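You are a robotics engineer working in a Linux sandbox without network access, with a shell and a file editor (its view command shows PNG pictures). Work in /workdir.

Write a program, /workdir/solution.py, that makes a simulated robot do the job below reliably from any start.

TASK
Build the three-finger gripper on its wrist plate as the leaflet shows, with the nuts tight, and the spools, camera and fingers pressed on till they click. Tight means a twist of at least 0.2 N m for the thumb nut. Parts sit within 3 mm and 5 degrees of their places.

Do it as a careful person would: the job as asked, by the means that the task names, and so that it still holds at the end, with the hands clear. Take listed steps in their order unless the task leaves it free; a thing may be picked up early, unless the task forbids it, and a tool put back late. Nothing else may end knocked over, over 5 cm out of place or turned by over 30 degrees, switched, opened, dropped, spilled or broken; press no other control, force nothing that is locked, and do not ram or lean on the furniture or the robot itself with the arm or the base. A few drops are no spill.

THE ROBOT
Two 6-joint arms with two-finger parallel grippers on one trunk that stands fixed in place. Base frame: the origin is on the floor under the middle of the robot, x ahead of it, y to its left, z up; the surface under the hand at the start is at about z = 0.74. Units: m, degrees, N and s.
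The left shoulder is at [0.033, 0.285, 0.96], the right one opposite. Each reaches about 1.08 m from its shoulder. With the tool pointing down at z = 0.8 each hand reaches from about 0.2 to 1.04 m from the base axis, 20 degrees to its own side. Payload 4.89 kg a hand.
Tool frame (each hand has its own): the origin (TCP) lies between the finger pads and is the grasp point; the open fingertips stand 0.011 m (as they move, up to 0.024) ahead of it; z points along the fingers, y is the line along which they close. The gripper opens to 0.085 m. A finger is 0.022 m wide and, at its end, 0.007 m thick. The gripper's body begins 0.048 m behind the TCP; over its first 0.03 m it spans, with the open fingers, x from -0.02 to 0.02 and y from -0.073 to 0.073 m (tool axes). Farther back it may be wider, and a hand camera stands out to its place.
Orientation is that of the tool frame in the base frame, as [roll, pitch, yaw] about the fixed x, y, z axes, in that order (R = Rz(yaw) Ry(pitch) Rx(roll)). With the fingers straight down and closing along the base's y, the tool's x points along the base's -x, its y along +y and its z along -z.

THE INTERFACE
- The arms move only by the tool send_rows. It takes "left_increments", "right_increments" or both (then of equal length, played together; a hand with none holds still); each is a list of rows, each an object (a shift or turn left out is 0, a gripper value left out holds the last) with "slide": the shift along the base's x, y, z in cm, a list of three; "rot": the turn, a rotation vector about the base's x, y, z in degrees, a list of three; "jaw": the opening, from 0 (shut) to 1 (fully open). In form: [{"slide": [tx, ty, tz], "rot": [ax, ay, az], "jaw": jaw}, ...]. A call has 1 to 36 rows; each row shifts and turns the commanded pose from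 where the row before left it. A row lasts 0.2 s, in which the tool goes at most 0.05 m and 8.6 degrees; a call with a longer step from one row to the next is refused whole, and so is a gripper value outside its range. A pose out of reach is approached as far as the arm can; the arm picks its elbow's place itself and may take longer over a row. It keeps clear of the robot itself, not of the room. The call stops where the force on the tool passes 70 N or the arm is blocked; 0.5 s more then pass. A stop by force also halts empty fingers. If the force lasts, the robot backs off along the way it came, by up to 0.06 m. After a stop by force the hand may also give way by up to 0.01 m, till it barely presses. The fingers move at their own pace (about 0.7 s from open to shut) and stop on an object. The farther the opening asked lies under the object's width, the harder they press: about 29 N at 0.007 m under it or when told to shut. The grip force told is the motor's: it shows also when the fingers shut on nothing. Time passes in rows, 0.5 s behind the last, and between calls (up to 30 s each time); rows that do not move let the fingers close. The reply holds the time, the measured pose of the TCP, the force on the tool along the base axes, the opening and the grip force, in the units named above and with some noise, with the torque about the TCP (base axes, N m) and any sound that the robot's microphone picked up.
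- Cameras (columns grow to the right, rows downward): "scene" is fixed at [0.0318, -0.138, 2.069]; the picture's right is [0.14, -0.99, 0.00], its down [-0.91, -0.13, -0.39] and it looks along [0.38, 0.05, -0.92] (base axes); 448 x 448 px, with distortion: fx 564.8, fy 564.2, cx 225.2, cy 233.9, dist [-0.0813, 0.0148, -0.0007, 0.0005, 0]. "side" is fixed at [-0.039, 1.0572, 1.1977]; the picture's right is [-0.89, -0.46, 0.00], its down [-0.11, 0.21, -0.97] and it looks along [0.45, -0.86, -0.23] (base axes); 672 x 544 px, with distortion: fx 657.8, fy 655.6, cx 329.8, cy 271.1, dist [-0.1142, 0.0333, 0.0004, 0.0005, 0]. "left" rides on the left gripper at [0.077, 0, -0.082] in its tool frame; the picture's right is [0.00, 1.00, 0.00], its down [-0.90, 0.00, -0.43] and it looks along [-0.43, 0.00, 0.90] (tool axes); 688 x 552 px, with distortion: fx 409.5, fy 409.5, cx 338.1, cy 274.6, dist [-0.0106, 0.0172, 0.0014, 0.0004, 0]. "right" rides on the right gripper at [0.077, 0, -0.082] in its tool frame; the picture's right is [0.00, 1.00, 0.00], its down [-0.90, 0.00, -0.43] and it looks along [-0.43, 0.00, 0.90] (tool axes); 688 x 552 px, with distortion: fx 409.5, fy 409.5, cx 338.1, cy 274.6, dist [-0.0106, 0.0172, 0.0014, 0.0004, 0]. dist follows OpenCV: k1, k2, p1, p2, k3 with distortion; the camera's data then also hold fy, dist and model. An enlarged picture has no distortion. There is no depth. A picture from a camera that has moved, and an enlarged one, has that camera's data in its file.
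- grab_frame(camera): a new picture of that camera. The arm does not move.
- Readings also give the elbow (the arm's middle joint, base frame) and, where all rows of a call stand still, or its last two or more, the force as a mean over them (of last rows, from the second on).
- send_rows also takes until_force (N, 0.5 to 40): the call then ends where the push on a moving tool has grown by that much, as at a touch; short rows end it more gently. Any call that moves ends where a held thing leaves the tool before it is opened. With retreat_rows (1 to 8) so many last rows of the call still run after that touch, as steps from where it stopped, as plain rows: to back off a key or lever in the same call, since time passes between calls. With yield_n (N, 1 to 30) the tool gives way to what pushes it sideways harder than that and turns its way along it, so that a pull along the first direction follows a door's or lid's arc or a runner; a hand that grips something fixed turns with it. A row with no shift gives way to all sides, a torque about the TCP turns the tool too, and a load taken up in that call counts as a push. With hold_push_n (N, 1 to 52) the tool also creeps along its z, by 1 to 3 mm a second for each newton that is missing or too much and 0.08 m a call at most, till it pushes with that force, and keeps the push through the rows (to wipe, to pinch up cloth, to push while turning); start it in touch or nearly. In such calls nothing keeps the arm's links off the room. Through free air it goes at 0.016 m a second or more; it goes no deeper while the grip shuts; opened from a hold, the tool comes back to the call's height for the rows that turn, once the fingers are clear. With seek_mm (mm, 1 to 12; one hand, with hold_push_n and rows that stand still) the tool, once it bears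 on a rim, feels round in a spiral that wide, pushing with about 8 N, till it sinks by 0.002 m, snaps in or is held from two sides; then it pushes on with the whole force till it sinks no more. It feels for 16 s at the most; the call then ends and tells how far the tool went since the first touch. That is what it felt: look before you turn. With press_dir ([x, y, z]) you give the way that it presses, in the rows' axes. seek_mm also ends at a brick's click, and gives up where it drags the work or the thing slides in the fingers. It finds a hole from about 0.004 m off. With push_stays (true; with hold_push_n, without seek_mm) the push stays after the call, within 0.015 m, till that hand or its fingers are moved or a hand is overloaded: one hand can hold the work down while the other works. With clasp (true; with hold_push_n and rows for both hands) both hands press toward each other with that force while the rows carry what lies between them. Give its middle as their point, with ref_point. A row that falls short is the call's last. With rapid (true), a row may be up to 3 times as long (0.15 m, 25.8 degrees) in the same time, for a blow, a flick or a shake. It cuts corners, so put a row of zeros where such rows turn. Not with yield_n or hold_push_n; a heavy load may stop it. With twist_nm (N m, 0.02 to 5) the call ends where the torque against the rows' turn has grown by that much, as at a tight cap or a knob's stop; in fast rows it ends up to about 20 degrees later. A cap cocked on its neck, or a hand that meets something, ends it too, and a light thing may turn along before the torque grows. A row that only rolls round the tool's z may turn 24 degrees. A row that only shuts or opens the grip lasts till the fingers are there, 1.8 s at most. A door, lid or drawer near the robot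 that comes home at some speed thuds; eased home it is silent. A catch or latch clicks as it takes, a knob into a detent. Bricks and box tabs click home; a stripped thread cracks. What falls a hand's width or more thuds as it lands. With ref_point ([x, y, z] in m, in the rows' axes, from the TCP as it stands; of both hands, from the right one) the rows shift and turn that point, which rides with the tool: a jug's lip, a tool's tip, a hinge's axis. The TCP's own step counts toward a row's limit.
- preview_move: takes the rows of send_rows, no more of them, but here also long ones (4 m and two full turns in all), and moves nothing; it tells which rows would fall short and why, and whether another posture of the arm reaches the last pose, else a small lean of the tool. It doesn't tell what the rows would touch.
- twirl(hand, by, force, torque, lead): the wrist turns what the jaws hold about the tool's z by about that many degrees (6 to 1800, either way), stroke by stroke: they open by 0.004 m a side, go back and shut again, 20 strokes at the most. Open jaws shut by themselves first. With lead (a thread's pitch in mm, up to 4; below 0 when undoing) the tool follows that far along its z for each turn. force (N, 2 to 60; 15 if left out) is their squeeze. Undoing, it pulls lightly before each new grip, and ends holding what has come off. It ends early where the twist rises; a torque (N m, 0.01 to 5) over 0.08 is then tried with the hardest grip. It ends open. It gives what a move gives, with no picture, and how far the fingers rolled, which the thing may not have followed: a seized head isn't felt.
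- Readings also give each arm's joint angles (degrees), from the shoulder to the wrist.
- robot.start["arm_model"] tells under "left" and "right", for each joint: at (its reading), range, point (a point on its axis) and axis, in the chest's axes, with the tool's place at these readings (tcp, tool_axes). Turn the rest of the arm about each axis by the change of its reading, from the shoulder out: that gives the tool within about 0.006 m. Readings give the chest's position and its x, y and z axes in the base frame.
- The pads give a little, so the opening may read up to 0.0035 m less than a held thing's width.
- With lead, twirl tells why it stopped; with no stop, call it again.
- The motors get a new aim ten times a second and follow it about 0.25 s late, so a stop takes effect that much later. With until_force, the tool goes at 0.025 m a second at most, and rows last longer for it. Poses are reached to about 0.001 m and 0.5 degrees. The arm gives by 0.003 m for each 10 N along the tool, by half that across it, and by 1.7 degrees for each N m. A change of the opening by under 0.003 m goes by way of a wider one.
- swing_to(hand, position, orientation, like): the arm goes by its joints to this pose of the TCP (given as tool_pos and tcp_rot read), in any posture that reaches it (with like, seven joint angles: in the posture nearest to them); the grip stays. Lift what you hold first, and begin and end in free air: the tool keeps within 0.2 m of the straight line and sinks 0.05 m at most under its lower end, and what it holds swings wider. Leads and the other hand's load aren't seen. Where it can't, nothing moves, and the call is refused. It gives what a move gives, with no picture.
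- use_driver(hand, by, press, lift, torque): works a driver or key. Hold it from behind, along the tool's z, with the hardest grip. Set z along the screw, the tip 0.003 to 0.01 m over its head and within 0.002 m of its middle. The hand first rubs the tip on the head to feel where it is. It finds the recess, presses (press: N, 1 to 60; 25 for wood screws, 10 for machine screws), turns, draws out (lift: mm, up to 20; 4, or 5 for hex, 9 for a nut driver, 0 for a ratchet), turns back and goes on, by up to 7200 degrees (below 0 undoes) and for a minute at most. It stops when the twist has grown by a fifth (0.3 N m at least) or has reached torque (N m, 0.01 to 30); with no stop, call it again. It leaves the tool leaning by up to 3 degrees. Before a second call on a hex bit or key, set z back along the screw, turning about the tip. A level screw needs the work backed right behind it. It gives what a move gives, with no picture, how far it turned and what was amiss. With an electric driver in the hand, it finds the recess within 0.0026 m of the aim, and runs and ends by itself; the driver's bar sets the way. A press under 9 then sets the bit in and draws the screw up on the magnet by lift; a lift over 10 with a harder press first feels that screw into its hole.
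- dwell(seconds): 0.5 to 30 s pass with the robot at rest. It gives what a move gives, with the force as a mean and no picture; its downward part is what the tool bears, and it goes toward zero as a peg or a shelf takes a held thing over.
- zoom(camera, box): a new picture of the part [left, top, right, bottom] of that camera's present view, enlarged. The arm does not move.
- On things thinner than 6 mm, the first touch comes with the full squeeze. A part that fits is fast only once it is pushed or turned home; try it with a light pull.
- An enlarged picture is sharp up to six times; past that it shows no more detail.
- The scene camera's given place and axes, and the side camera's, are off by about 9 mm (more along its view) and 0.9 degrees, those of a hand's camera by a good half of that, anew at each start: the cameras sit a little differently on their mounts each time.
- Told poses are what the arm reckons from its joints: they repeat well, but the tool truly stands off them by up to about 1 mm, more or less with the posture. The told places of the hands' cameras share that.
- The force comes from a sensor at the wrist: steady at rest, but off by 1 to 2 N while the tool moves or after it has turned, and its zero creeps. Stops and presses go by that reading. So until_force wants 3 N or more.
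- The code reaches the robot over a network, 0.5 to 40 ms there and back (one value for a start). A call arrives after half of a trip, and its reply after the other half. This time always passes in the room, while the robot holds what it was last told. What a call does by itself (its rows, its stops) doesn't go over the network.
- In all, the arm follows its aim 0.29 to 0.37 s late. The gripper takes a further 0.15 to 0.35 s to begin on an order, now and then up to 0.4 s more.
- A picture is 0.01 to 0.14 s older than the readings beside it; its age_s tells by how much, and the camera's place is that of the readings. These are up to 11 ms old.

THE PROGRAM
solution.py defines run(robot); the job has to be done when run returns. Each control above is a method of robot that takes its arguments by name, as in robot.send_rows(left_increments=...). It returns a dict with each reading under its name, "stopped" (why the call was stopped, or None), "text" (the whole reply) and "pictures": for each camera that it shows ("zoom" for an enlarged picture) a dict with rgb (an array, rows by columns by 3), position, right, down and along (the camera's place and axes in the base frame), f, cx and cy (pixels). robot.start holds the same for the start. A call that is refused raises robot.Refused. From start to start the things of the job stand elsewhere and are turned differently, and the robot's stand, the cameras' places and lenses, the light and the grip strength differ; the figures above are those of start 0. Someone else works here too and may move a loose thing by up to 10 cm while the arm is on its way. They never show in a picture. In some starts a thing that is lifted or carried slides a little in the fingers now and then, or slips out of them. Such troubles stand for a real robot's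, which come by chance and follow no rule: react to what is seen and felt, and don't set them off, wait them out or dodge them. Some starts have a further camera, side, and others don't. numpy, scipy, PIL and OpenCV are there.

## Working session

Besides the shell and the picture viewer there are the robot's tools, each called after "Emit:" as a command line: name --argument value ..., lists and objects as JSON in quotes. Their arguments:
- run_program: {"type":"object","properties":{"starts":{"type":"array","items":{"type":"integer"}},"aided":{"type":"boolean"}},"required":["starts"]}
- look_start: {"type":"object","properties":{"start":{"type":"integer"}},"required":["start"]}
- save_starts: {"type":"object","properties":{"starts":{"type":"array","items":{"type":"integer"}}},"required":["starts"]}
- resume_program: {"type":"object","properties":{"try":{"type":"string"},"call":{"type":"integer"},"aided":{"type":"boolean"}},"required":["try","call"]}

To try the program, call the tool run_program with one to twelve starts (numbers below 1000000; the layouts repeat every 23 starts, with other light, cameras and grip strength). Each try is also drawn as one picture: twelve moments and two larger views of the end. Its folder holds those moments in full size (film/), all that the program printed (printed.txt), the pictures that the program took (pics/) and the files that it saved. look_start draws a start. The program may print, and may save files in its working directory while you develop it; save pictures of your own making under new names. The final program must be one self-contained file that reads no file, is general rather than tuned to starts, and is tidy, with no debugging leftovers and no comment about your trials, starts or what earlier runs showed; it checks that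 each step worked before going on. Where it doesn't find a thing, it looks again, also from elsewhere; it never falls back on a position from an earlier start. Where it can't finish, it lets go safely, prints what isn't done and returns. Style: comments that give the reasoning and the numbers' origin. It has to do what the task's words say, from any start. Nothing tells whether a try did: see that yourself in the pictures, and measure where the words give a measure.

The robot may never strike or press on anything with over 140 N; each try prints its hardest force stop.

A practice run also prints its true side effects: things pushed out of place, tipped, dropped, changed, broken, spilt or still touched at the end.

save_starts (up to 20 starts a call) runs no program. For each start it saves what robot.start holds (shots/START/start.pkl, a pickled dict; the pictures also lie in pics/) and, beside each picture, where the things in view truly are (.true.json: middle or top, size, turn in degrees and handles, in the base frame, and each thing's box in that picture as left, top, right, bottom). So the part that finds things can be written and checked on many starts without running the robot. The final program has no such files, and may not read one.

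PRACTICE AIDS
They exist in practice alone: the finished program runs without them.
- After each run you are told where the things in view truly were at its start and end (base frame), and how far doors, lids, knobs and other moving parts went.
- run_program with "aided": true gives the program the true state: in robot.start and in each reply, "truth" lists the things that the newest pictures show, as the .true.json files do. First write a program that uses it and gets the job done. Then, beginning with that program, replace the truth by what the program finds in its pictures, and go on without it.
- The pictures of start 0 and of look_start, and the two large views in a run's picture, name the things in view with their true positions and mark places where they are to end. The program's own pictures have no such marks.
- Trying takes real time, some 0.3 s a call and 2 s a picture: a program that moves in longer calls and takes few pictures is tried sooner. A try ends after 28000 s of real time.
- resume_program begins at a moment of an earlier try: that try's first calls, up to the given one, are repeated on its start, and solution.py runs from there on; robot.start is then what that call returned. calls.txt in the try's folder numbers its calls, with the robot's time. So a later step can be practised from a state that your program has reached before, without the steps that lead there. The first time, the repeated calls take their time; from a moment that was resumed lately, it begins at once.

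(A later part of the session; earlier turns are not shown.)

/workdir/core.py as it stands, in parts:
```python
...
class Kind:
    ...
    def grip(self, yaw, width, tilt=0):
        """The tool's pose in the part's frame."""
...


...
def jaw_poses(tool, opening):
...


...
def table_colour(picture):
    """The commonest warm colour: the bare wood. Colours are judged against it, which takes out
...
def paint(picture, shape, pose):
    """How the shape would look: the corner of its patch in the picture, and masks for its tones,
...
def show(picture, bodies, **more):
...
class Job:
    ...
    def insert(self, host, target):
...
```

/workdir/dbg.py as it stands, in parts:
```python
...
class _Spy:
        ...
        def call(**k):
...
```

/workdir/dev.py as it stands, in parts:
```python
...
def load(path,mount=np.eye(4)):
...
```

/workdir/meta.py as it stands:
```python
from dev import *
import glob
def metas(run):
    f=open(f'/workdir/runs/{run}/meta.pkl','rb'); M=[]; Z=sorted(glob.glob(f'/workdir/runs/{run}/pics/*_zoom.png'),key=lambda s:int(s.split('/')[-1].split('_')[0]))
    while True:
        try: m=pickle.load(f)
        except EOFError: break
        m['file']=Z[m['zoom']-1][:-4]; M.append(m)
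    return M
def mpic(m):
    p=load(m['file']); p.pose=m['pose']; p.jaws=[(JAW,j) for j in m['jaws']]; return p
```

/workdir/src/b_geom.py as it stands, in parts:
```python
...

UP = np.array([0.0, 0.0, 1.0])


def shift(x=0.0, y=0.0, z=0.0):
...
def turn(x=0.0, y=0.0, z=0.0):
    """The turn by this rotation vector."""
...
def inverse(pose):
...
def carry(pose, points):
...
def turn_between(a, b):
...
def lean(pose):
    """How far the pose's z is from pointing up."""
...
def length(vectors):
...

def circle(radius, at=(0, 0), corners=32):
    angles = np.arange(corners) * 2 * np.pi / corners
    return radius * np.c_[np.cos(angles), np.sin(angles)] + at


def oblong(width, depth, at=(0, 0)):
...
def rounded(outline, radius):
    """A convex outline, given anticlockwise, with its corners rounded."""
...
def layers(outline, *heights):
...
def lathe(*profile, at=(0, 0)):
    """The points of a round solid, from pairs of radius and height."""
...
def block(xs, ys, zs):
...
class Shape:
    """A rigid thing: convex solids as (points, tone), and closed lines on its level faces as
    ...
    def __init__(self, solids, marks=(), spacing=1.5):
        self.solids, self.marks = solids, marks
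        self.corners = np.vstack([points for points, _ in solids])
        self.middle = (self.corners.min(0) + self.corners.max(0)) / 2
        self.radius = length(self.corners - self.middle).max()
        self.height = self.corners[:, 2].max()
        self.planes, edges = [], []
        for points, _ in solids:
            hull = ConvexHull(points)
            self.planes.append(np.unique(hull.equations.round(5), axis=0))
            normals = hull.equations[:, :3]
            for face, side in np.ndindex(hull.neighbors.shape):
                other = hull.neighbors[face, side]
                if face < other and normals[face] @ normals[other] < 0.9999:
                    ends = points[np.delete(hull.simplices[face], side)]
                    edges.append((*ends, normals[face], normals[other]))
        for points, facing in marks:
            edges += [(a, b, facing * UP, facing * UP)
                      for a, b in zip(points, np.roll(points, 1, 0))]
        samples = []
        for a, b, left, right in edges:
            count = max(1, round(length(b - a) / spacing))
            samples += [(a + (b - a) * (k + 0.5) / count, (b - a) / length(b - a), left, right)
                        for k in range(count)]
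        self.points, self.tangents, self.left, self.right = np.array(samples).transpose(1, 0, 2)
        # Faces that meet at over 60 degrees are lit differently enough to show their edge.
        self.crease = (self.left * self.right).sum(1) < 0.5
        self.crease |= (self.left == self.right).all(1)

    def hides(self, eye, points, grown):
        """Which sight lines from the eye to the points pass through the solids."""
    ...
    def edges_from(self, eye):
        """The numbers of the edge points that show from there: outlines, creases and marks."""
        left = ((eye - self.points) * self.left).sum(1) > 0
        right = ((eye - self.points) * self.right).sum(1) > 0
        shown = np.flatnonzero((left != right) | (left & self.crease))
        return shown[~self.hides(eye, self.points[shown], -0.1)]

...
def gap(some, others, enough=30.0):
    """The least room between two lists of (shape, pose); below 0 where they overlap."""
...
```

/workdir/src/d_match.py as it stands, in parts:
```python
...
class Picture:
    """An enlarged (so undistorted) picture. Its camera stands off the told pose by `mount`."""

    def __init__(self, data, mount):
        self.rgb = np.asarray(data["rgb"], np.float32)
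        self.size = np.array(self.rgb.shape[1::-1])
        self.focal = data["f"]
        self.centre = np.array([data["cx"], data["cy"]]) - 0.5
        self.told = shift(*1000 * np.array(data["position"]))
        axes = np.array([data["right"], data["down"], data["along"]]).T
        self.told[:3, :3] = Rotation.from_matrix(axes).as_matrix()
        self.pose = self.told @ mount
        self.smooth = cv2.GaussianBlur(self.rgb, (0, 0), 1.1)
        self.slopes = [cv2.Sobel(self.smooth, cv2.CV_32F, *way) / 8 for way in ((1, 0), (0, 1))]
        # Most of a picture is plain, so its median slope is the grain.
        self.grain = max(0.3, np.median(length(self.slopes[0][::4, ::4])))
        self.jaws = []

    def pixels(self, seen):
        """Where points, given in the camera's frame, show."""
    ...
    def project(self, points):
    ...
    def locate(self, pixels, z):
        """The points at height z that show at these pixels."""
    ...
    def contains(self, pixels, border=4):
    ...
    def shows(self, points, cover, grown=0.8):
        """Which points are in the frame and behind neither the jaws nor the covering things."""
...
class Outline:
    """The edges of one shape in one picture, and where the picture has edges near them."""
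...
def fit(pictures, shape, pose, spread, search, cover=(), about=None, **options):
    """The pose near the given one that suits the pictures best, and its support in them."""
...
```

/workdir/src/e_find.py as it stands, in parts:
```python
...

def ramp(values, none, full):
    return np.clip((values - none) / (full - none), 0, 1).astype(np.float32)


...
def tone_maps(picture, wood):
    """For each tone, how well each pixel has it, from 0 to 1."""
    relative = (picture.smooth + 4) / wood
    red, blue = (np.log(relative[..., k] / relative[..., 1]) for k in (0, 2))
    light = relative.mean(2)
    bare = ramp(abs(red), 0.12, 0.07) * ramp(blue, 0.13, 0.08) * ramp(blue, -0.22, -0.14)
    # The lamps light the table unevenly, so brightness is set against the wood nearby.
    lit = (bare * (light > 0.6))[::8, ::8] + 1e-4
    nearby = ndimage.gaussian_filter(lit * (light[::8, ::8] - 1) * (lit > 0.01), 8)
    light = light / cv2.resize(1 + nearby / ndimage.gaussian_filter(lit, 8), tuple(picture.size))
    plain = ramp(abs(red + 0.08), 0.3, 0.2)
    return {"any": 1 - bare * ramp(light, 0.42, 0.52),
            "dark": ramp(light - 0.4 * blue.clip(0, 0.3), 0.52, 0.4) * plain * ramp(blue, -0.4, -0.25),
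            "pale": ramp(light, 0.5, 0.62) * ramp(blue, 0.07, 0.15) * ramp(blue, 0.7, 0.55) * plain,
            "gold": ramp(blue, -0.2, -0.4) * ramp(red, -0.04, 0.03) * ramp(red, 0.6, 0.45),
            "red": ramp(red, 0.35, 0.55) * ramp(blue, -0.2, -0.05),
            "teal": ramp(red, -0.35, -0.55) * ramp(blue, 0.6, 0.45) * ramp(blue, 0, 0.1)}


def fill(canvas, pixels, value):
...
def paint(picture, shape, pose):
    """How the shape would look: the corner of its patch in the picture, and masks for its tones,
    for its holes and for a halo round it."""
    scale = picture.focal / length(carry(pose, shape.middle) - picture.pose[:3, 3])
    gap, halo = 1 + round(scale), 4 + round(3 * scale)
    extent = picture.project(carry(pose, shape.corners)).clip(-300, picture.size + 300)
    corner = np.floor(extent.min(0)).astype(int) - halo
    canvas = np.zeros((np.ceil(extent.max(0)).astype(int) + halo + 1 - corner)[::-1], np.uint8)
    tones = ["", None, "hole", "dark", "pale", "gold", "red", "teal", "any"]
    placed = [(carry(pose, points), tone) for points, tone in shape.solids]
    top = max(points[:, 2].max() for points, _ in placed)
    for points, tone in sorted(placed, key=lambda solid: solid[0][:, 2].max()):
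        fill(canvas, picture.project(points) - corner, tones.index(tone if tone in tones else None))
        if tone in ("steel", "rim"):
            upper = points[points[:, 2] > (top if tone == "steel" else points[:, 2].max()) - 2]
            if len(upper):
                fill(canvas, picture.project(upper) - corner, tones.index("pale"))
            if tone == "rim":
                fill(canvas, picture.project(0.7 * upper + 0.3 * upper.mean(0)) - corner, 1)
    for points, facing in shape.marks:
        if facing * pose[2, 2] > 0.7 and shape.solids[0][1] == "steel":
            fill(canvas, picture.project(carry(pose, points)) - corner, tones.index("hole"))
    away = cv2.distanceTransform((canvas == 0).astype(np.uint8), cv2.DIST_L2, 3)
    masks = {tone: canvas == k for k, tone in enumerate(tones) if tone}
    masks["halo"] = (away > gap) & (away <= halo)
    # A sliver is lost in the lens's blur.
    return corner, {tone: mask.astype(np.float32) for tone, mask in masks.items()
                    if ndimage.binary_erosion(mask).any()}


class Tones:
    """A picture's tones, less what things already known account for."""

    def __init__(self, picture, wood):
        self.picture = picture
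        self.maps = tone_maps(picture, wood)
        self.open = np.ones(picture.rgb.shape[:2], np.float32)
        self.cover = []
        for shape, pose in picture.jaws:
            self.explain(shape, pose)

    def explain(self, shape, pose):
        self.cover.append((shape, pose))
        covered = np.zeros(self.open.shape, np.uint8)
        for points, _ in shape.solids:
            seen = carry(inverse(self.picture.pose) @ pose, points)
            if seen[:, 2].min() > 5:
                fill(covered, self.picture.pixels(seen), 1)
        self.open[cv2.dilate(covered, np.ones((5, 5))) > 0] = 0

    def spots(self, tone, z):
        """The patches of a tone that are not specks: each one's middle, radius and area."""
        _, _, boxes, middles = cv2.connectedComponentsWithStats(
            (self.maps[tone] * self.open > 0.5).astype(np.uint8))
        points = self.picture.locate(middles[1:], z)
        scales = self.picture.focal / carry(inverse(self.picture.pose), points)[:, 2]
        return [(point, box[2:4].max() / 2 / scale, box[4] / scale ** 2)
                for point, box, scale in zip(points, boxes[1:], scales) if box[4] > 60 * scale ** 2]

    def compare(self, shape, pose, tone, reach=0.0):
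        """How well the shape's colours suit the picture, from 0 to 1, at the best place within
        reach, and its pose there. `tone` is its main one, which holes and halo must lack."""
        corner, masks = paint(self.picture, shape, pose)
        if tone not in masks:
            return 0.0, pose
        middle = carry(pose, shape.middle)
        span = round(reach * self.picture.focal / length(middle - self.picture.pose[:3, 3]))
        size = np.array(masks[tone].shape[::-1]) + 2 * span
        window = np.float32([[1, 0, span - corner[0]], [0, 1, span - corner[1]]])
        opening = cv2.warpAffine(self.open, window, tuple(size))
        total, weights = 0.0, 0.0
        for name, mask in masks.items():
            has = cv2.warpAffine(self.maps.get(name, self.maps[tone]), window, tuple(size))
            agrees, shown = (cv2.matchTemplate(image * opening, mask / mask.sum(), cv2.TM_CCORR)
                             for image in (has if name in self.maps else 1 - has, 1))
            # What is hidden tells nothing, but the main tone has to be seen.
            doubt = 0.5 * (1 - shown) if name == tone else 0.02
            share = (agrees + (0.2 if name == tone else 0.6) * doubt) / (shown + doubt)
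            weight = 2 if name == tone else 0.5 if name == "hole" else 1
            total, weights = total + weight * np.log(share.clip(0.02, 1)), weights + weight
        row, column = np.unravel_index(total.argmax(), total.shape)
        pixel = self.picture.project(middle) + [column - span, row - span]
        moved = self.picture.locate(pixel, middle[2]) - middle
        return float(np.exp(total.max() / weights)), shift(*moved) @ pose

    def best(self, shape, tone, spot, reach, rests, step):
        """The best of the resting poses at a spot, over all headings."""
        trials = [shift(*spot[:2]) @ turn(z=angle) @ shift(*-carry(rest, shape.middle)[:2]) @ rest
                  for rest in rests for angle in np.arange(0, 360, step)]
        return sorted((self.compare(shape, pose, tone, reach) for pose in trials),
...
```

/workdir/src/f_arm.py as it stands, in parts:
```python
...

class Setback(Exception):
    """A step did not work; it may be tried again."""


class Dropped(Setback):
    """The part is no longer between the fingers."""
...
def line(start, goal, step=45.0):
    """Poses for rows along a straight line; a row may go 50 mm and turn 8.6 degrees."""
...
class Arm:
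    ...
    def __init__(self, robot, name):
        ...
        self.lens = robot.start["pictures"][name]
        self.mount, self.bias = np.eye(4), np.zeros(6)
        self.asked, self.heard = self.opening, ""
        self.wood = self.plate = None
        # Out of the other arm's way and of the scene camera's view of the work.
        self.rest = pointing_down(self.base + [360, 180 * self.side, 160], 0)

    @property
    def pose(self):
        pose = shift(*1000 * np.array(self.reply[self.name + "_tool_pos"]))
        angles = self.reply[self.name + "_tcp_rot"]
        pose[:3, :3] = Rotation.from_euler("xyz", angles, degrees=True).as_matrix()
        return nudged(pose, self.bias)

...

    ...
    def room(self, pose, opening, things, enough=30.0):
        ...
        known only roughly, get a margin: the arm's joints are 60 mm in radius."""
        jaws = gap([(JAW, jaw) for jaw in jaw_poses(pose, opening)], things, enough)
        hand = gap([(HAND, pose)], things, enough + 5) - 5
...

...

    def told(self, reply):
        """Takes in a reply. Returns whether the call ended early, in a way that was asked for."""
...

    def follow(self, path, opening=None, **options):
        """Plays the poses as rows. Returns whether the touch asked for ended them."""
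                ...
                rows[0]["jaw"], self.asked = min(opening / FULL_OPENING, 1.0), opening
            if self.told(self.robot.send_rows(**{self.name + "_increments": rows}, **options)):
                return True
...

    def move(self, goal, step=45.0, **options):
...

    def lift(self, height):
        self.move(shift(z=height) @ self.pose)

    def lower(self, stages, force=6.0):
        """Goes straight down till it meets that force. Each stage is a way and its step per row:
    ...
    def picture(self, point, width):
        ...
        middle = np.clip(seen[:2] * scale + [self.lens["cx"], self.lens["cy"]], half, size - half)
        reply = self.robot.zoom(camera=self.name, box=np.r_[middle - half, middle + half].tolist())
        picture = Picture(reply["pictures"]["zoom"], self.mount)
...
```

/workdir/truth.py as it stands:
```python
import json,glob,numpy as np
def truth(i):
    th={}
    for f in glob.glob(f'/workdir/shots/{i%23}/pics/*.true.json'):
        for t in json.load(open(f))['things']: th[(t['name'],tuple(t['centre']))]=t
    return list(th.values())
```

View /workdir/tmp/m.jpg

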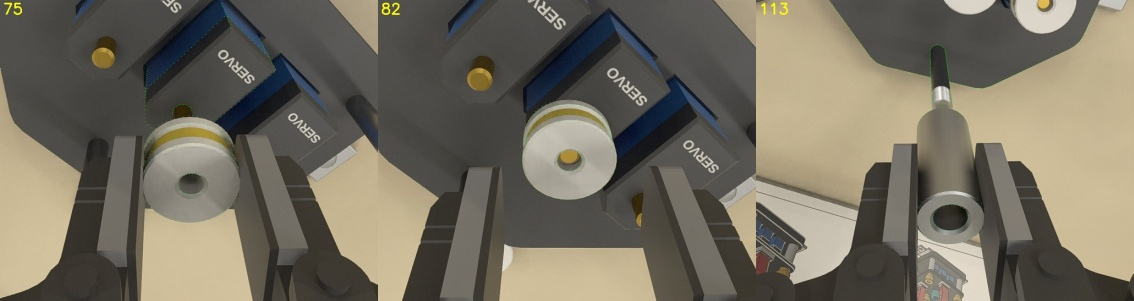

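```bash
cd /workdir && cp -r src tmp/src_v1 && python3 - <<'E'
import json,glob,collections
z=collections.Counter()
for f in glob.glob('/workdir/shots/*/pics/*scene.true.json'):
    for t in json.load(open(f))['things']: z[t['foot_top_z'][0]]+=1
print(z)
import re
def sub(path, a, b, count=1):
    s=open(path).read(); assert a in s, (path,a); open(path,'w').write(s.replace(a,b,count))
sub('src/b_geom.py','''        self.crease = (self.left * self.right).sum(1) < 0.5
        self.crease |= (self.left == self.right).all(1)
''','''        marked = (self.left == self.right).all(1)
        self.crease = marked | ((self.left * self.right).sum(1) < 0.5)
        # A mark may lie up to 1 mm deep in its face, at the foot of a chamfer, and still show.
        self.proud = self.points + marked[:, None] * self.left
''')
sub('src/b_geom.py','self.hides(eye, self.points[shown], -0.1)','self.hides(eye, self.proud[shown], -0.1)')
E
cat > src/c_parts.py <<'E'


# ------------------------------------------------------------------------------------------------
# The robot's hand, as its data and its own camera show it
# ------------------------------------------------------------------------------------------------

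DOWN = turn(y=180)          # fingers down, the hand's camera looking ahead
HAND_CAMERA = shift(77, 0, -81.3) @ turn(y=-25.48) @ turn(z=90)
FULL_OPENING = 85.0
PAD_GIVE = 0.3              # the pads stand this much wider than the opening reads


def tip_ahead(opening):
    """How far the robot's fingertips stand ahead of the TCP: each rides on a 57.5 mm link."""
    return np.sqrt(57.5 ** 2 - (opening / 2 - 5.7) ** 2) - 33.6


def jaw_shapes():
    """One of the robot's fingers, from the middle of its pad's front edge; y points outward."""
    face = np.vstack([rounded(oblong(22, 60, (0, -30)), 4.5)[10:], [(-11, -37.4), (11, -37.4)]])
    rubber, pad = (np.vstack([np.insert(face, 1, y, axis=1) for y in ys])
                   for ys in ((0, 1.3), (1.3, 6.6)))
    back = np.vstack([block((-7.5, 7.5), (6.6, 12), [-6]),
                      block((-7.5, 7.5), (6.6, 13.8), (-13, -38))])
    knuckle = np.vstack([block((-13.5, 13.5), (1.5, 15), [-38]),
                         block((-13.5, 13.5), (1.5, 30), [-45]),
                         block((-19.5, 19.5), (1.5, 42), [-70])])
    solids = [(points, None) for points in (rubber, pad, back, knuckle)]
    return Shape(solids[:2]), Shape(solids, spacing=3)


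PAD, JAW = jaw_shapes()
# The rest of the hand in the tool frame: its linkage, its body, the camera and the flange.
HAND = Shape([(block((-20, 20), (-73, 73), (-90, -45)), None),
              (block((-56, 38), (-45, 45), (-145, -78)), None),
              (block((38, 104), (-20, 20), (-135, -74)), None),
              (block((-42, 42), (-42, 42), (-200, -145)), None)], spacing=8)


def jaw_bodies(tool, opening):
    return [(JAW, tool @ turn(z=side) @ shift(0, opening / 2, tip_ahead(opening)))
            for side in (0, 180)]


# ------------------------------------------------------------------------------------------------
# The kit. All sizes were measured on the parts, in enlarged pictures from several sides.
# ------------------------------------------------------------------------------------------------

# Both plates have this outline; y runs from the straight edge to the single stud.
OUTLINE = rounded([(-70, -45), (70, -45), (70, 30), (30, 68), (-30, 68), (-70, 30)], 12)
STUDS = [(0, 53), (-56, -28), (56, -28)]
POCKETS = [(0, 0), (-31, 0), (31, 0)]
BOSS = (0, 4)
SOCKETS = [(0, -31), (-36, 28), (36, 28)]           # the wide one, for the thumb, comes first
SHAFT = (0, 9)
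SERVO_OUTLINE = np.array([(-10, -20), (10, -20), (10, 15), (5, 20), (-5, 20), (-10, 15)])
RACK_SLOTS = [(60, 0), (0, 0), (-58, 0)]
RACK_FLOOR = 4.0

# Heights on the wrist plate, from the table.
PLATE_TOP = 28.0
STUD_TOP = 89.8


def bore(radius, top, chamfer=0.8):
    return [(layers(circle(radius + chamfer - depth), z - way * depth), way)
            for z, way in ((top, 1), (0, -1)) for depth in {0, chamfer}]


# Bare metal ("steel") is pale where it faces the ceiling and mirrors its surroundings elsewhere.
WRIST = Shape([(layers(OUTLINE, 12.7, PLATE_TOP), "dark")]
              + [(lathe((4, PLATE_TOP), (4, STUD_TOP - 3), (3, STUD_TOP), at=at), None)
                 for at in STUDS])
CLAMPED_WRIST = Shape(WRIST.solids
                      + [(layers(oblong(24, 24, (x, 0)), 0, 3), "pale") for x in (-86, 86)]
                      + [(layers(oblong(150, 52), 0, 12), None)])
RACK = Shape([(layers(rounded(oblong(166, 40), 5), 0, 14), "pale"),
              (layers(oblong(214, 24), 0, 5), None)])
# The leaflet is an A3 board that leans back on a prop.
LEAFLET = Shape([(np.vstack([block((-210, 210), [y], [z])
                             for y, z in ((0, 0), (140, 262), (190, 0))]), "pale")], spacing=6)

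SERVO = Shape([(np.vstack([layers(SERVO_OUTLINE * [0.9, 0.95], 0),
                           layers(SERVO_OUTLINE, 1, 26)]), "blue"),
               (np.vstack([layers(SERVO_OUTLINE, 26, 35.1),
                           layers(SERVO_OUTLINE * [0.92, 0.96], 36)]), "dark"),
               (lathe((3, 36), (3, 44.2), (2.2, 45), at=SHAFT), "gold")])
SPOOL = Shape([(lathe((11.5, 0), (12, 0.5), (12, 3.2)), "steel"),
               (lathe((11.8, 3.2), (11.8, 9.1)), None),
               (lathe((12, 9.1), (12, 12)), "steel")], bore(3.15, 12))
PILLAR = Shape([(lathe((8.6, 0), (9, 0.4), (9, 41.5), (8.2, 42)), "steel")], bore(4.5, 42))
PALM = Shape([(layers(OUTLINE, 0, 6), "dark"), (lathe((12, 6), (12, 25.7), at=BOSS), "dark")]
             + [(layers(rounded(oblong(width, 22, at), 3), 6, 15.8), "rim")
                for at, width in zip(SOCKETS, (34, 28, 28))],
             [(layers(circle(4.75, at), z), way) for at in STUDS for z, way in ((6, 1), (0, -1))])
NUT = Shape([(lathe((8, 0), (9, 1), (9, 10)), "gold"), (lathe((12.8, 10), (12.8, 22)), "gold")],
            bore(4.6, 22, 0))
CAMERA = Shape([(lathe((14.3, 0), (15.4, 1.1), (15.4, 13.1), (15, 14.6), (14, 15.6), (12.5, 16)),
                 "teal")], [(layers(circle(7), 16), 1), (layers(circle(12), 0), -1)])
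TIP = Shape([(lathe((8.8, 0), (9.5, 0.7), (9.5, 21.2), (9.1, 22.8), (8, 23.9), (6.4, 24.3)),
              "dark")], [(layers(circle(5.5), 0), -1)])


def finger_shape(width):
    """A finger as it stands, with its knee toward +y."""
    foot = np.array([(3 - width / 2, -6), (width / 2 - 3, -6), (width / 2, 6), (-width / 2, 6)])
    root, knee, end = (layers(oblong(width - 0.3, depth, (0, y)), z)
                       for depth, y, z in ((13.6, 0, 10.5), (15.6, 6.5, 46.2), (13.8, 0, 77.8)))
    return Shape([(layers(foot, 0, 10.5), "red"), (np.vstack([root, knee]), "red"),
                  (np.vstack([knee, end]), "red"), (lathe((5, 77.8), (5, 90.3), (4, 91.3)), "red")])


FINGER, THUMB = finger_shape(18), finger_shape(24)
FULL_RACK = Shape(RACK.solids + [(layers(oblong(18, 14, at), 14, 82), "red") for at in RACK_SLOTS])


class Kind:
    """A kind of part, and how it is found, held and fitted.

    tone, area: its main colour from above, and how many mm2 of that may show as it stands
    sides: (turn of the jaws about its z, its width between them); a round part takes any turn
    waist: the heights between which it has that width
    hold: where the robot's fingertips lie to fit it, in the part's own frame
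    sinks: how far it goes from the first touch to its seat
    joint: what keeps it there: "weight", "friction", "catch" or "thread"
    """

    def __init__(self, name, shape, tone, area, sides, waist, hold, sinks, joint):
        self.name, self.shape, self.tone, self.area = name, shape, tone, area
        self.hold, self.sinks, self.joint = hold, sinks, joint
        # Seen from the side, a servo's blue case tells it from the dark plates.
        self.side_tone = "blue" if shape is SERVO else tone
        self.reversible = shape in (SPOOL, PILLAR)
        self.round = np.isscalar(sides)
        sides = [(yaw, sides) for yaw in range(0, 360, 15)] if self.round else sides
        # Grips from above: the tool's pose in the part's frame, and the width.
        self.grips = [(shift(*hold) @ turn(z=yaw) @ shift(z=tip_ahead(width)) @ DOWN, width)
                      for yaw, width in sides]
        # Where else it can be pinched: a frame whose z runs along the waist and whose y goes from
        # pad to pad, the width, and the waist's length.
        self.pinches = [(shift(*hold[:2], np.mean(waist)) @ turn(z=yaw), width, np.ptp(waist))
                        for yaw, width in sides]
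        if tone == "red":           # across a finger's lower link, which leans by 10 degrees
            self.pinches += [(shift(0, 3.2, 28) @ turn(x=-10.3) @ turn(z=yaw), 14.4, 24)
                             for yaw in (0, 180)]

    def rests(self, grip):
        """The attitudes in which the part can be put down from this grip, the best first."""
        across = grip[:2, 1] / length(grip[:2, 1])
        return [turn(*angle * across) for angle in ((0,) if self.shape is PALM else (0, 90, -90))]


KINDS = {kind.name: kind for kind in (
    # Turned any other way on the palm's boss, the jaws would meet its sockets.
    Kind("palm plate", PALM, "dark", (5000, 22000), [(90, 24), (270, 24)],
         (17, 25), (*BOSS, 12), 20, "weight"),
    Kind("servo", SERVO, "dark", (450, 4000), [(90, 20), (270, 20), (0, 40), (180, 40)],
         (1, 35), (0, 0, 18), 10, "weight"),
    Kind("finger tip", TIP, "dark", (180, 1400), 19, (1, 21), (0, 0, 5), 13, "friction"),
    Kind("thumb nut", NUT, "gold", (250, 1600), 25.5, (10, 22), (0, 0, 11), 13, "thread"),
    Kind("camera", CAMERA, "teal", (300, 1400), 31, (1, 13), (0, 0, 2.5), 8, "catch"),
    Kind("spool", SPOOL, "pale", (250, 900), 24, (0, 12), (0, 0, 2), 9, "catch"),
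    Kind("pillar", PILLAR, "pale", (80, 1000), 18, (0, 42), (0, 0, 22), 62, "weight"),
    Kind("thumb", THUMB, "red", (0, 0), [(90, 24), (270, 24)], (14, 74), (0, 3, 44), 10, "catch"),
    Kind("finger", FINGER, "red", (0, 0), [(90, 18), (270, 18)], (14, 74), (0, 3, 44), 10, "catch"))}

# The leaflet's steps: the kind of part, the number of the step whose part carries it (None for
# the wrist plate), and its seat on that.
PALM_LEVEL = PLATE_TOP + PILLAR.height
STEPS = ([("servo", None, shift(*pocket, 18)) for pocket in POCKETS]
         + [("spool", servo, shift(*SHAFT, 36)) for servo in (0, 1, 2)]
         + [("pillar", None, shift(*stud, PLATE_TOP)) for stud in STUDS]
         + [("palm plate", None, shift(z=PALM_LEVEL))]
         + [("thumb nut", None, shift(*stud, PALM_LEVEL + 6)) for stud in STUDS]
         + [("camera", 9, shift(*BOSS, 18)), ("thumb", 9, shift(*SOCKETS[0], 6) @ turn(z=180))]
         + [("finger", 9, shift(*socket, 6)) for socket in SOCKETS[1:]]
         + [("finger tip", finger, shift(z=78)) for finger in (14, 15, 16)])
E
cat > tmp/blue.py <<'E'
import sys; sys.path.insert(0,'/workdir')
from meta import *
for run in ['009_start0','009_start2','009_start5','009_start11']:
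    M=metas(run); out=[]
    for m in M[:8]:
        p=mpic(m); wood=table_colour(p)
        for b in m['bodies']:
            if b[0]=='SERVO':
                c,masks=paint(p,SERVO,b[1]); k='any' if 'any' in masks else None
                if not k: continue
                yy,xx=np.nonzero(ndimage.binary_erosion(masks[k],iterations=2))
                if len(yy)<5: continue
                rel=(p.smooth[yy+c[1],xx+c[0]]+4)/wood
                out.append(np.r_[np.percentile(np.log(rel[:,0]/rel[:,1]),[10,90]),np.percentile(np.log(rel[:,2]/rel[:,1]),[10,90]),np.percentile(rel.mean(1),[10,90])])
    print(run,wood,len(out),np.min(out,0),np.max(out,0))
E
python3 tmp/blue.py
```

```text
Counter({0.74: 320})
009_start0 [161.19 146.52 110.86] 7 [-0.77 -0.69 -0.01  0.    0.23  0.36] [-0.    0.    0.81  0.83  1.05  1.07]
009_start2 [159.63 142.15 104.89] 9 [-0.75 -0.61 -0.02 -0.01  0.42  0.51] [0.   0.01 0.78 0.82 0.99 1.02]
009_start5 [152.78 147.08 113.34] 7 [-0.79 -0.67 -0.04  0.05  0.29  0.39] [0.01 0.95 0.79 0.83 0.56 0.86]
009_start11 [181.76 165.51 122.93] 7 [-0.74 -0.63 -0.02  0.01  0.21  0.45] [-0.01  0.    0.78  0.82  0.9   1.03]
```

```bash
cd /workdir && python3 - <<'E'
def sub(path, a, b, count=1):
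    s=open(path).read(); assert a in s, (path,a); open(path,'w').write(s.replace(a,b,count))
f='src/e_find.py'
sub(f,'''            "teal": ramp(red, -0.35, -0.55)''','''            "blue": ramp(red, -0.25, -0.4) * ramp(blue, 0.45, 0.6),
            "teal": ramp(red, -0.35, -0.55)''')
sub(f,'''def ramp(values''','''PAINTS = ("dark", "gold", "red", "blue", "teal")     # tones that look alike from all sides


def ramp(values''')
sub(f,'''tones = ["", None, "hole", "dark", "pale", "gold", "red", "teal", "any"]''','''tones = ("", None, "hole", "pale") + PAINTS''')
s=open(f).read()
a=s.index('class Tones:'); b=s.index('    def best(')
s=s[:a]+'''class Tones:
    """A picture's tones, less what things already known account for. Where a tone is `sought`,
    known things of other tones hide only what lies lower than they do."""

    def __init__(self, picture, wood, known=(), sought=None):
        self.picture, self.sought = picture, sought
        self.maps = tone_maps(picture, wood)
        self.floor = np.full(picture.rgb.shape[:2], TABLE, np.float32)  # what is above this shows
        self.cover = []
        for body in picture.jaws + list(known):
            self.explain(*body)

    def explain(self, shape, pose):
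        self.cover.append((shape, pose))
        for points, tone in shape.solids:
            seen = carry(inverse(self.picture.pose) @ pose, points)
            if seen[:, 2].min() > 5:
                distinct = self.sought not in (None, tone) and tone in PAINTS
                covered = np.zeros_like(self.floor)
                fill(covered, self.picture.pixels(seen),
                     carry(pose, points)[:, 2].max() if distinct else 1e4)
                self.floor = np.maximum(self.floor, cv2.dilate(covered, np.ones((5, 5))))

    def spots(self, tone, height, least=60):
        """The patches of a tone, taken to lie that high over what is under them: each one's
        middle, radius and area, the largest first."""
        _, labels, boxes, middles = cv2.connectedComponentsWithStats(
            ((self.maps[tone] > 0.5) & (self.floor < 1e4)).astype(np.uint8))
        spots = []
        for label in np.flatnonzero(boxes[:, 4] > 20)[1:]:
            z = np.median(self.floor[labels == label]) + height
            point = self.picture.locate(middles[label], z)
            scale = self.picture.focal / carry(inverse(self.picture.pose), point)[2]
            spots.append((point, boxes[label, 2:4].max() / 2 / scale, boxes[label, 4] / scale ** 2))
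        return sorted((spot for spot in spots if spot[2] > least), key=lambda spot: -spot[2])

    def compare(self, shape, pose, tone, reach=0.0):
        """How well the shape's colours suit the picture, from 0 to 1, at the best place within
        reach, and its pose there. `tone` is its main one, which holes and halo must lack."""
        corner, masks = paint(self.picture, shape, pose)
        if tone not in masks:
            return 0.0, pose
        middle = carry(pose, shape.middle)
        span = round(reach * self.picture.focal / length(middle - self.picture.pose[:3, 3]))
        size = np.array(masks[tone].shape[::-1]) + 2 * span

        def window(image):
            offset = np.float32([[1, 0, span - corner[0]], [0, 1, span - corner[1]]])
            return cv2.warpAffine(image, offset, tuple(size), flags=cv2.INTER_NEAREST)

        floor = window(self.floor)
        opening = ((floor > 0) & (floor < max(middle[2], TABLE + 1))).astype(np.float32)
        total, weights = 0.0, 0.0
        for name, mask in masks.items():
            has = window(self.maps[name]) if name in self.maps else 1 - window(self.maps[tone])
            agrees, shown = (cv2.matchTemplate(image * opening, mask / mask.sum(), cv2.TM_CCORR)
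                             for image in (has, 1))
            # What is hidden tells nothing, but the main tone has to be seen.
            doubt = 0.5 * (1 - shown) if name == tone else 0.02
            share = (agrees + (0.2 if name == tone else 0.6) * doubt) / (shown + doubt)
            weight = 2 if name == tone else 0.5 if name in ("hole", "blue") else 1
            total, weights = total + weight * np.log(share.clip(0.02, 1)), weights + weight
        row, column = np.unravel_index(total.argmax(), total.shape)
        pixel = self.picture.project(middle) + [column - span, row - span]
        moved = self.picture.locate(pixel, middle[2]) - middle
        return float(np.exp(total.max() / weights)), shift(*moved) @ pose

    def best(self, shape, tone, spot, reach, step):
        """The scores and poses of the shape standing near a spot, at all headings, best first."""
        trials = [shift(*spot[:2], TABLE) @ turn(z=angle) @ shift(*-shape.middle[:2])
                  for angle in np.arange(0, 360, step)]
        return ranked(self.compare(shape, pose, tone, reach) for pose in trials)
'''
s=s.replace('''    return {"any": 1 - bare * ramp(light, 0.42, 0.52),
            "dark"''','''    return {"bare": bare * ramp(light, 0.42, 0.52),
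            "dark"''')
open(f,'w').write(s)

sub('src/b_geom.py','''UP = np.array([0.0, 0.0, 1.0])
''','''UP = np.array([0.0, 0.0, 1.0])
TABLE = 740.0               # the height of its top
''')
sub('src/b_geom.py','''def circle(''','''def ranked(trials):
    """Tuples that begin with a score, the best first."""
    return sorted(trials, key=lambda trial: -trial[0])


def circle(''')

f='src/f_arm.py'
s=open(f).read()
a=s.index('DOWN = turn'); b=s.index('class Setback')
s=s[:a]+s[b:]
open(f,'w').write(s.rstrip()+'\n')
sub(f,'''        self.mount, self.bias = np.eye(4), np.zeros(6)
        self.asked, self.heard = self.opening, ""
        self.wood = self.plate = None
''','''        self.mount = np.eye(4)          # how the camera truly sits
        self.error = np.zeros(3)        # by this its told places are shifted to suit the bench
        self.bias = np.zeros(6)         # by this the tool's readings are brought to suit them
        self.asked, self.heard, self.wood = self.opening, "", None
''')
sub(f,'''    @property
    def force(self):
        return np.array(self.reply[self.name + "_wrist_force"])

''','')
sub(f,'gap([(JAW, jaw) for jaw in jaw_poses(pose, opening)], things, enough)','gap(jaw_bodies(pose, opening), things, enough)')
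s=open(f).read()
a=s.index('    def told('); b=s.index('    def follow(')
s=s[:a]+'''    def call(self, control, **arguments):
        """Runs a control of the robot. Returns whether it ended early, as it was asked to."""
        try:
            self.reply = getattr(self.robot, control)(**arguments)
        except self.robot.Refused as refusal:
            raise Setback(f"a move was refused ({refusal})") from None
        why = self.reply["stopped"] or ""
        self.heard += str(self.reply.get("heard") or "")
        if "left the tool" in why:
            raise Dropped("it slipped out of the fingers")
        if "passed its limit" in why or "blocked" in why:
            raise Setback(why)
        return bool(why)

'''+s[b:]
s=s.replace('self.told(self.robot.send_rows(**{self.name + "_increments": rows}, **options))','self.call("send_rows", **{self.name + "_increments": rows}, **options)')
s=s.replace('''    def lift(self, height):
        self.move(shift(z=height) @ self.pose)

''','')
a=s.index('        reply = self.robot.zoom(')
s=s[:a]+'''        self.call("zoom", camera=self.name, box=np.r_[middle - half, middle + half].tolist())
        picture = Picture(self.reply["pictures"]["zoom"], self.mount, self.error)
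        # The tool's readings stand up to 1 mm off its camera's; bring them into line.
        tool = picture.told @ inverse(HAND_CAMERA)
        self.bias = self.bias + np.r_[(tool - self.pose)[:3, 3], turn_between(self.pose, tool)]
        picture.jaws = jaw_bodies(tool, self.opening + PAD_GIVE)
        return picture
'''
open(f,'w').write(s)
f='src/d_match.py'
sub(f,'def __init__(self, data, mount):','def __init__(self, data, mount=np.eye(4), error=0.0):')
sub(f,'shift(*1000 * np.array(data["position"]))','shift(*1000 * np.array(data["position"]) + error)')
E
cat > src/g_bench.py <<'E'


# ------------------------------------------------------------------------------------------------
# What stands on the bench
# ------------------------------------------------------------------------------------------------

def slab(xs, ys, zs):
    return Shape([(block(xs, ys, zs), None)], spacing=50), np.eye(4)


TABLE_TOP = slab((0, 1500), (-1500, 1500), (0, TABLE))
ROBOT_STAND = slab((-300, 205), (-700, 700), (0, 805))
# Loose parts may be moved at any time, so the hands travel above the tallest of them everywhere.
LOOSE_LAYER = slab((0, 1500), (-1500, 1500), (0, TABLE + SERVO.height - 3))


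class Part:
    def __init__(self, kind, pose):
        self.kind, self.pose = kind, pose

    @property
    def body(self):
        return self.kind.shape, self.pose

    @property
    def middle(self):
        return carry(self.pose, self.kind.shape.middle)

    @property
    def standing(self):
        """Whether it is upright on the table or in the rack."""
        return lean(self.pose) < 1 and self.pose[2, 3] < TABLE + RACK_FLOOR + 1

    def is_at(self, pose, distance=2.0, angle=3.5):
        off = inverse(pose) @ self.pose
        turned = lean(off) if self.kind.round else length(turn_between(pose, self.pose))
        middle = self.kind.shape.middle
        return length(carry(off, middle) - middle) < distance and turned < angle


def guesses(tones, tone, spot, radius, area):
    """The kinds and poses of standing parts that might explain a patch of colour."""
    for kind in KINDS.values():
        if kind.tone == tone and kind.area[0] < area < kind.area[1]:
            poses = tones.best(kind.shape, tone, spot, 0.6 * radius + 12, 360 if kind.round else 12)
            yield from ((kind, pose) for score, pose in poses[:2] if score > 0.5)


def judge(tones, kind, pose):
    """Fits a guess to the picture's edges. Returns a score, over 1 for a true part, and the part."""
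    picture, shape = tones.picture, kind.shape
    pose, support = fit([picture], shape, pose, [4, 4, 0, 0, 0, 0 if kind.round else 10], 0,
                        tones.cover, reaches=(4, 2.5, 1.5, 0.8, 0.5))
    if (Outline(picture, shape, pose, tones.cover).share < 0.5
            or not picture.contains(picture.project(carry(pose, shape.corners))).all()
            or gap([(shape, pose)], tones.cover, 0) < -4):
        return 0.0, None
    # Bare metal mirrors the wood, so its sides show hardly any edge.
    enough = 0.36 if kind.tone == "pale" else 0.52
    return support * tones.compare(shape, pose, kind.tone)[0] / enough, Part(kind, pose)


def identify(views, kind, point, known):
    """Finds a part near the point, however it lies, in the Tones of pictures from several sides.
    Returns a score, over 1 for a true part, and the part."""
    return 0.0, None


class Bench:
    """The poses of the wrist plate, the rack and the leaflet, the loose parts, and the fitted ones
    by the numbers of their steps."""

    def __init__(self):
        self.plate = self.rack = self.leaflet = None
        self.loose, self.fitted = [], {}

    def assembly(self, without=None):
        return [(CLAMPED_WRIST, self.plate)] + [part.body for part in self.fitted.values()
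                                                if part is not without]

    def obstacles(self, without=None):
        return (self.assembly(without) + [(RACK, self.rack), (LEAFLET, self.leaflet), ROBOT_STAND]
                + [part.body for part in self.loose if part is not without])

    def seat(self, step):
        _, host, seat = STEPS[step]
        return (self.plate if host is None else self.fitted[host].pose) @ seat

    def supply(self, kind):
        return [part for part in self.loose if part.kind is kind]

    def lacks(self, kind):
        """Whether a part of this kind is unaccounted for."""
        return len(self.supply(kind)) < sum(name == kind.name and step not in self.fitted
                                            for step, (name, _, _) in enumerate(STEPS))

    def overview(self, picture):
        """Finds the plate, the rack and the leaflet in the scene camera's picture."""
        tones = Tones(picture, table_colour(picture))
        centre = picture.locate(picture.size / 2, TABLE)
        plate_score, plate = tones.best(CLAMPED_WRIST, "dark", centre, 400, 10)[0]
        tones.explain(CLAMPED_WRIST, plate)
        rack_score, rack = tones.best(FULL_RACK, "red", centre, 400, 10)[0]
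        if plate_score < 0.7 or rack_score < 0.5:
            raise Setback("the wrist plate and the rack are not in view")
        # The leaflet stands beyond the plate and faces the robot.
        beyond = shift(plate[0, 3] + 220, plate[1, 3], TABLE)
        leaflet = ranked(tones.compare(LEAFLET, beyond @ turn(z=angle - 90), "pale", 200)
                         for angle in range(-25, 26, 5))[0][1]
        self.plate, self.rack = plate, rack
        self.leaflet = fit([picture], LEAFLET, leaflet, [20, 20, 0, 0, 0, 5], 0,
                           reaches=(20, 12, 8, 5, 3))[0]

    def move_plate(self, plate):
        """The scene camera errs alike for all three fixtures, so they are corrected together."""
        error = shift(*(plate - self.plate)[:2, 3])
        self.plate, self.rack, self.leaflet = plate, error @ self.rack, error @ self.leaflet

    def refine(self, pictures):
        """Fits the rack and the leaflet to pictures from the hands."""
        self.rack = fit(pictures, RACK, self.rack, [6, 6, 0, 0, 0, 3], 0, reaches=(8, 6, 3, 1.5))[0]
        self.leaflet = fit(pictures, LEAFLET, self.leaflet, [12, 12, 0, 0, 0, 3], 0,
                           reaches=(20, 15, 10, 6, 3))[0]

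    def notice(self, picture, wood):
        """Brings the standing parts up to date with a picture. Returns those that it shows."""
        seen, kept = [], [part for part in self.loose if not part.standing]
        tones = Tones(picture, wood,
                      self.assembly() + [(LEAFLET, self.leaflet)] + [part.body for part in kept])

        def accept(trials):
            score, part = (ranked(judge(tones, *trial) for trial in trials) + [(0, None)])[0]
            if score > 1:
                seen.append(part)
                tones.explain(*part.body)
            return score > 1

        for part in sorted(set(self.loose) - set(kept), key=lambda part: -part.kind.shape.height):
            shown = picture.shows(carry(part.pose, part.kind.shape.corners), tones.cover, 0).mean()
            colour, pose = tones.compare(*part.body, part.kind.tone, 5) if shown else (0, None)
            if colour > 0.5 and accept([(part.kind, pose)]):
                continue
            if colour > 0.5 and shown < 1:
                tones.explain(*part.body)
            if colour > 0.5 or shown < 0.7:
                kept.append(part)
        for slot in RACK_SLOTS:
            foot = self.rack @ shift(*slot, RACK_FLOOR)
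            if (picture.contains(picture.project(foot[:3, 3]))
                    and all(length((part.pose - foot)[:3, 3]) > 20 for part in seen + kept)):
                accept((kind, tones.compare(kind.shape, foot @ turn(z=facing), "red", 8)[1])
                       for kind in (KINDS["thumb"], KINDS["finger"]) for facing in (0, 180))
        tones.explain(RACK, self.rack)
        for tone in ("dark", "gold", "teal", "pale"):
            tried = []
            while spots := [spot for spot in tones.spots(tone, 20) if spot[2] not in tried]:
                tried.append(spots[0][2])
                accept(guesses(tones, tone, *spots[0]))
        self.loose = seen + [part for part in kept
                             if all(length(part.middle - other.middle) > 16 for other in seen)]
        return seen
E
cat t10.py; ls runs/006*/rec.pkl
```

```text
from t4 import *
from truth import truth
cal=pickle.load(open('tmp/cal.pkl','rb')); ims=[]
for i in map(int,sys.argv[1:]):
    r=rec(i); b=Bench(); t0=time.time(); ok=b.overview(pic(r[0])); b.move_plate(shift(z=1)@cal[i,'right'][1]); t1=time.time()
    for x in r:
        if x['tag']!='survey': continue
        p=pic(x,cal[i,x['arm']][0]); seen=b.notice(p,table_colour(p))
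        if i==int(sys.argv[1]): ims.append(draw(p,b.fixtures()+[q.body for q in seen]))
    tr=truth(i); o=[]
    for q in b.loose:
        t=min(tr,key=lambda t:length(1000*np.array(t['centre'][:2])-q.pose[:2,3])); e=length(1000*np.array(t['centre'][:2])-q.pose[:2,3])
        o.append(q.kind.name+(' %.1f'%e if q.kind.name in t['name'] and q.kind.tone!='red' else ' %s h%.0f'%((q.pose-b.plate)[:2,3].round(),heading(q.pose))))
    print(i,ok,len(b.loose),round(t1-t0,1),round(time.time()-t1,1),sorted(o))
mont(ims,3,'tmp/a.png',.7)
runs/006_start0/rec.pkl
runs/006_start11/rec.pkl
runs/006_start12/rec.pkl
runs/006_start2/rec.pkl
runs/006_start5/rec.pkl
runs/006_start9/rec.pkl
```

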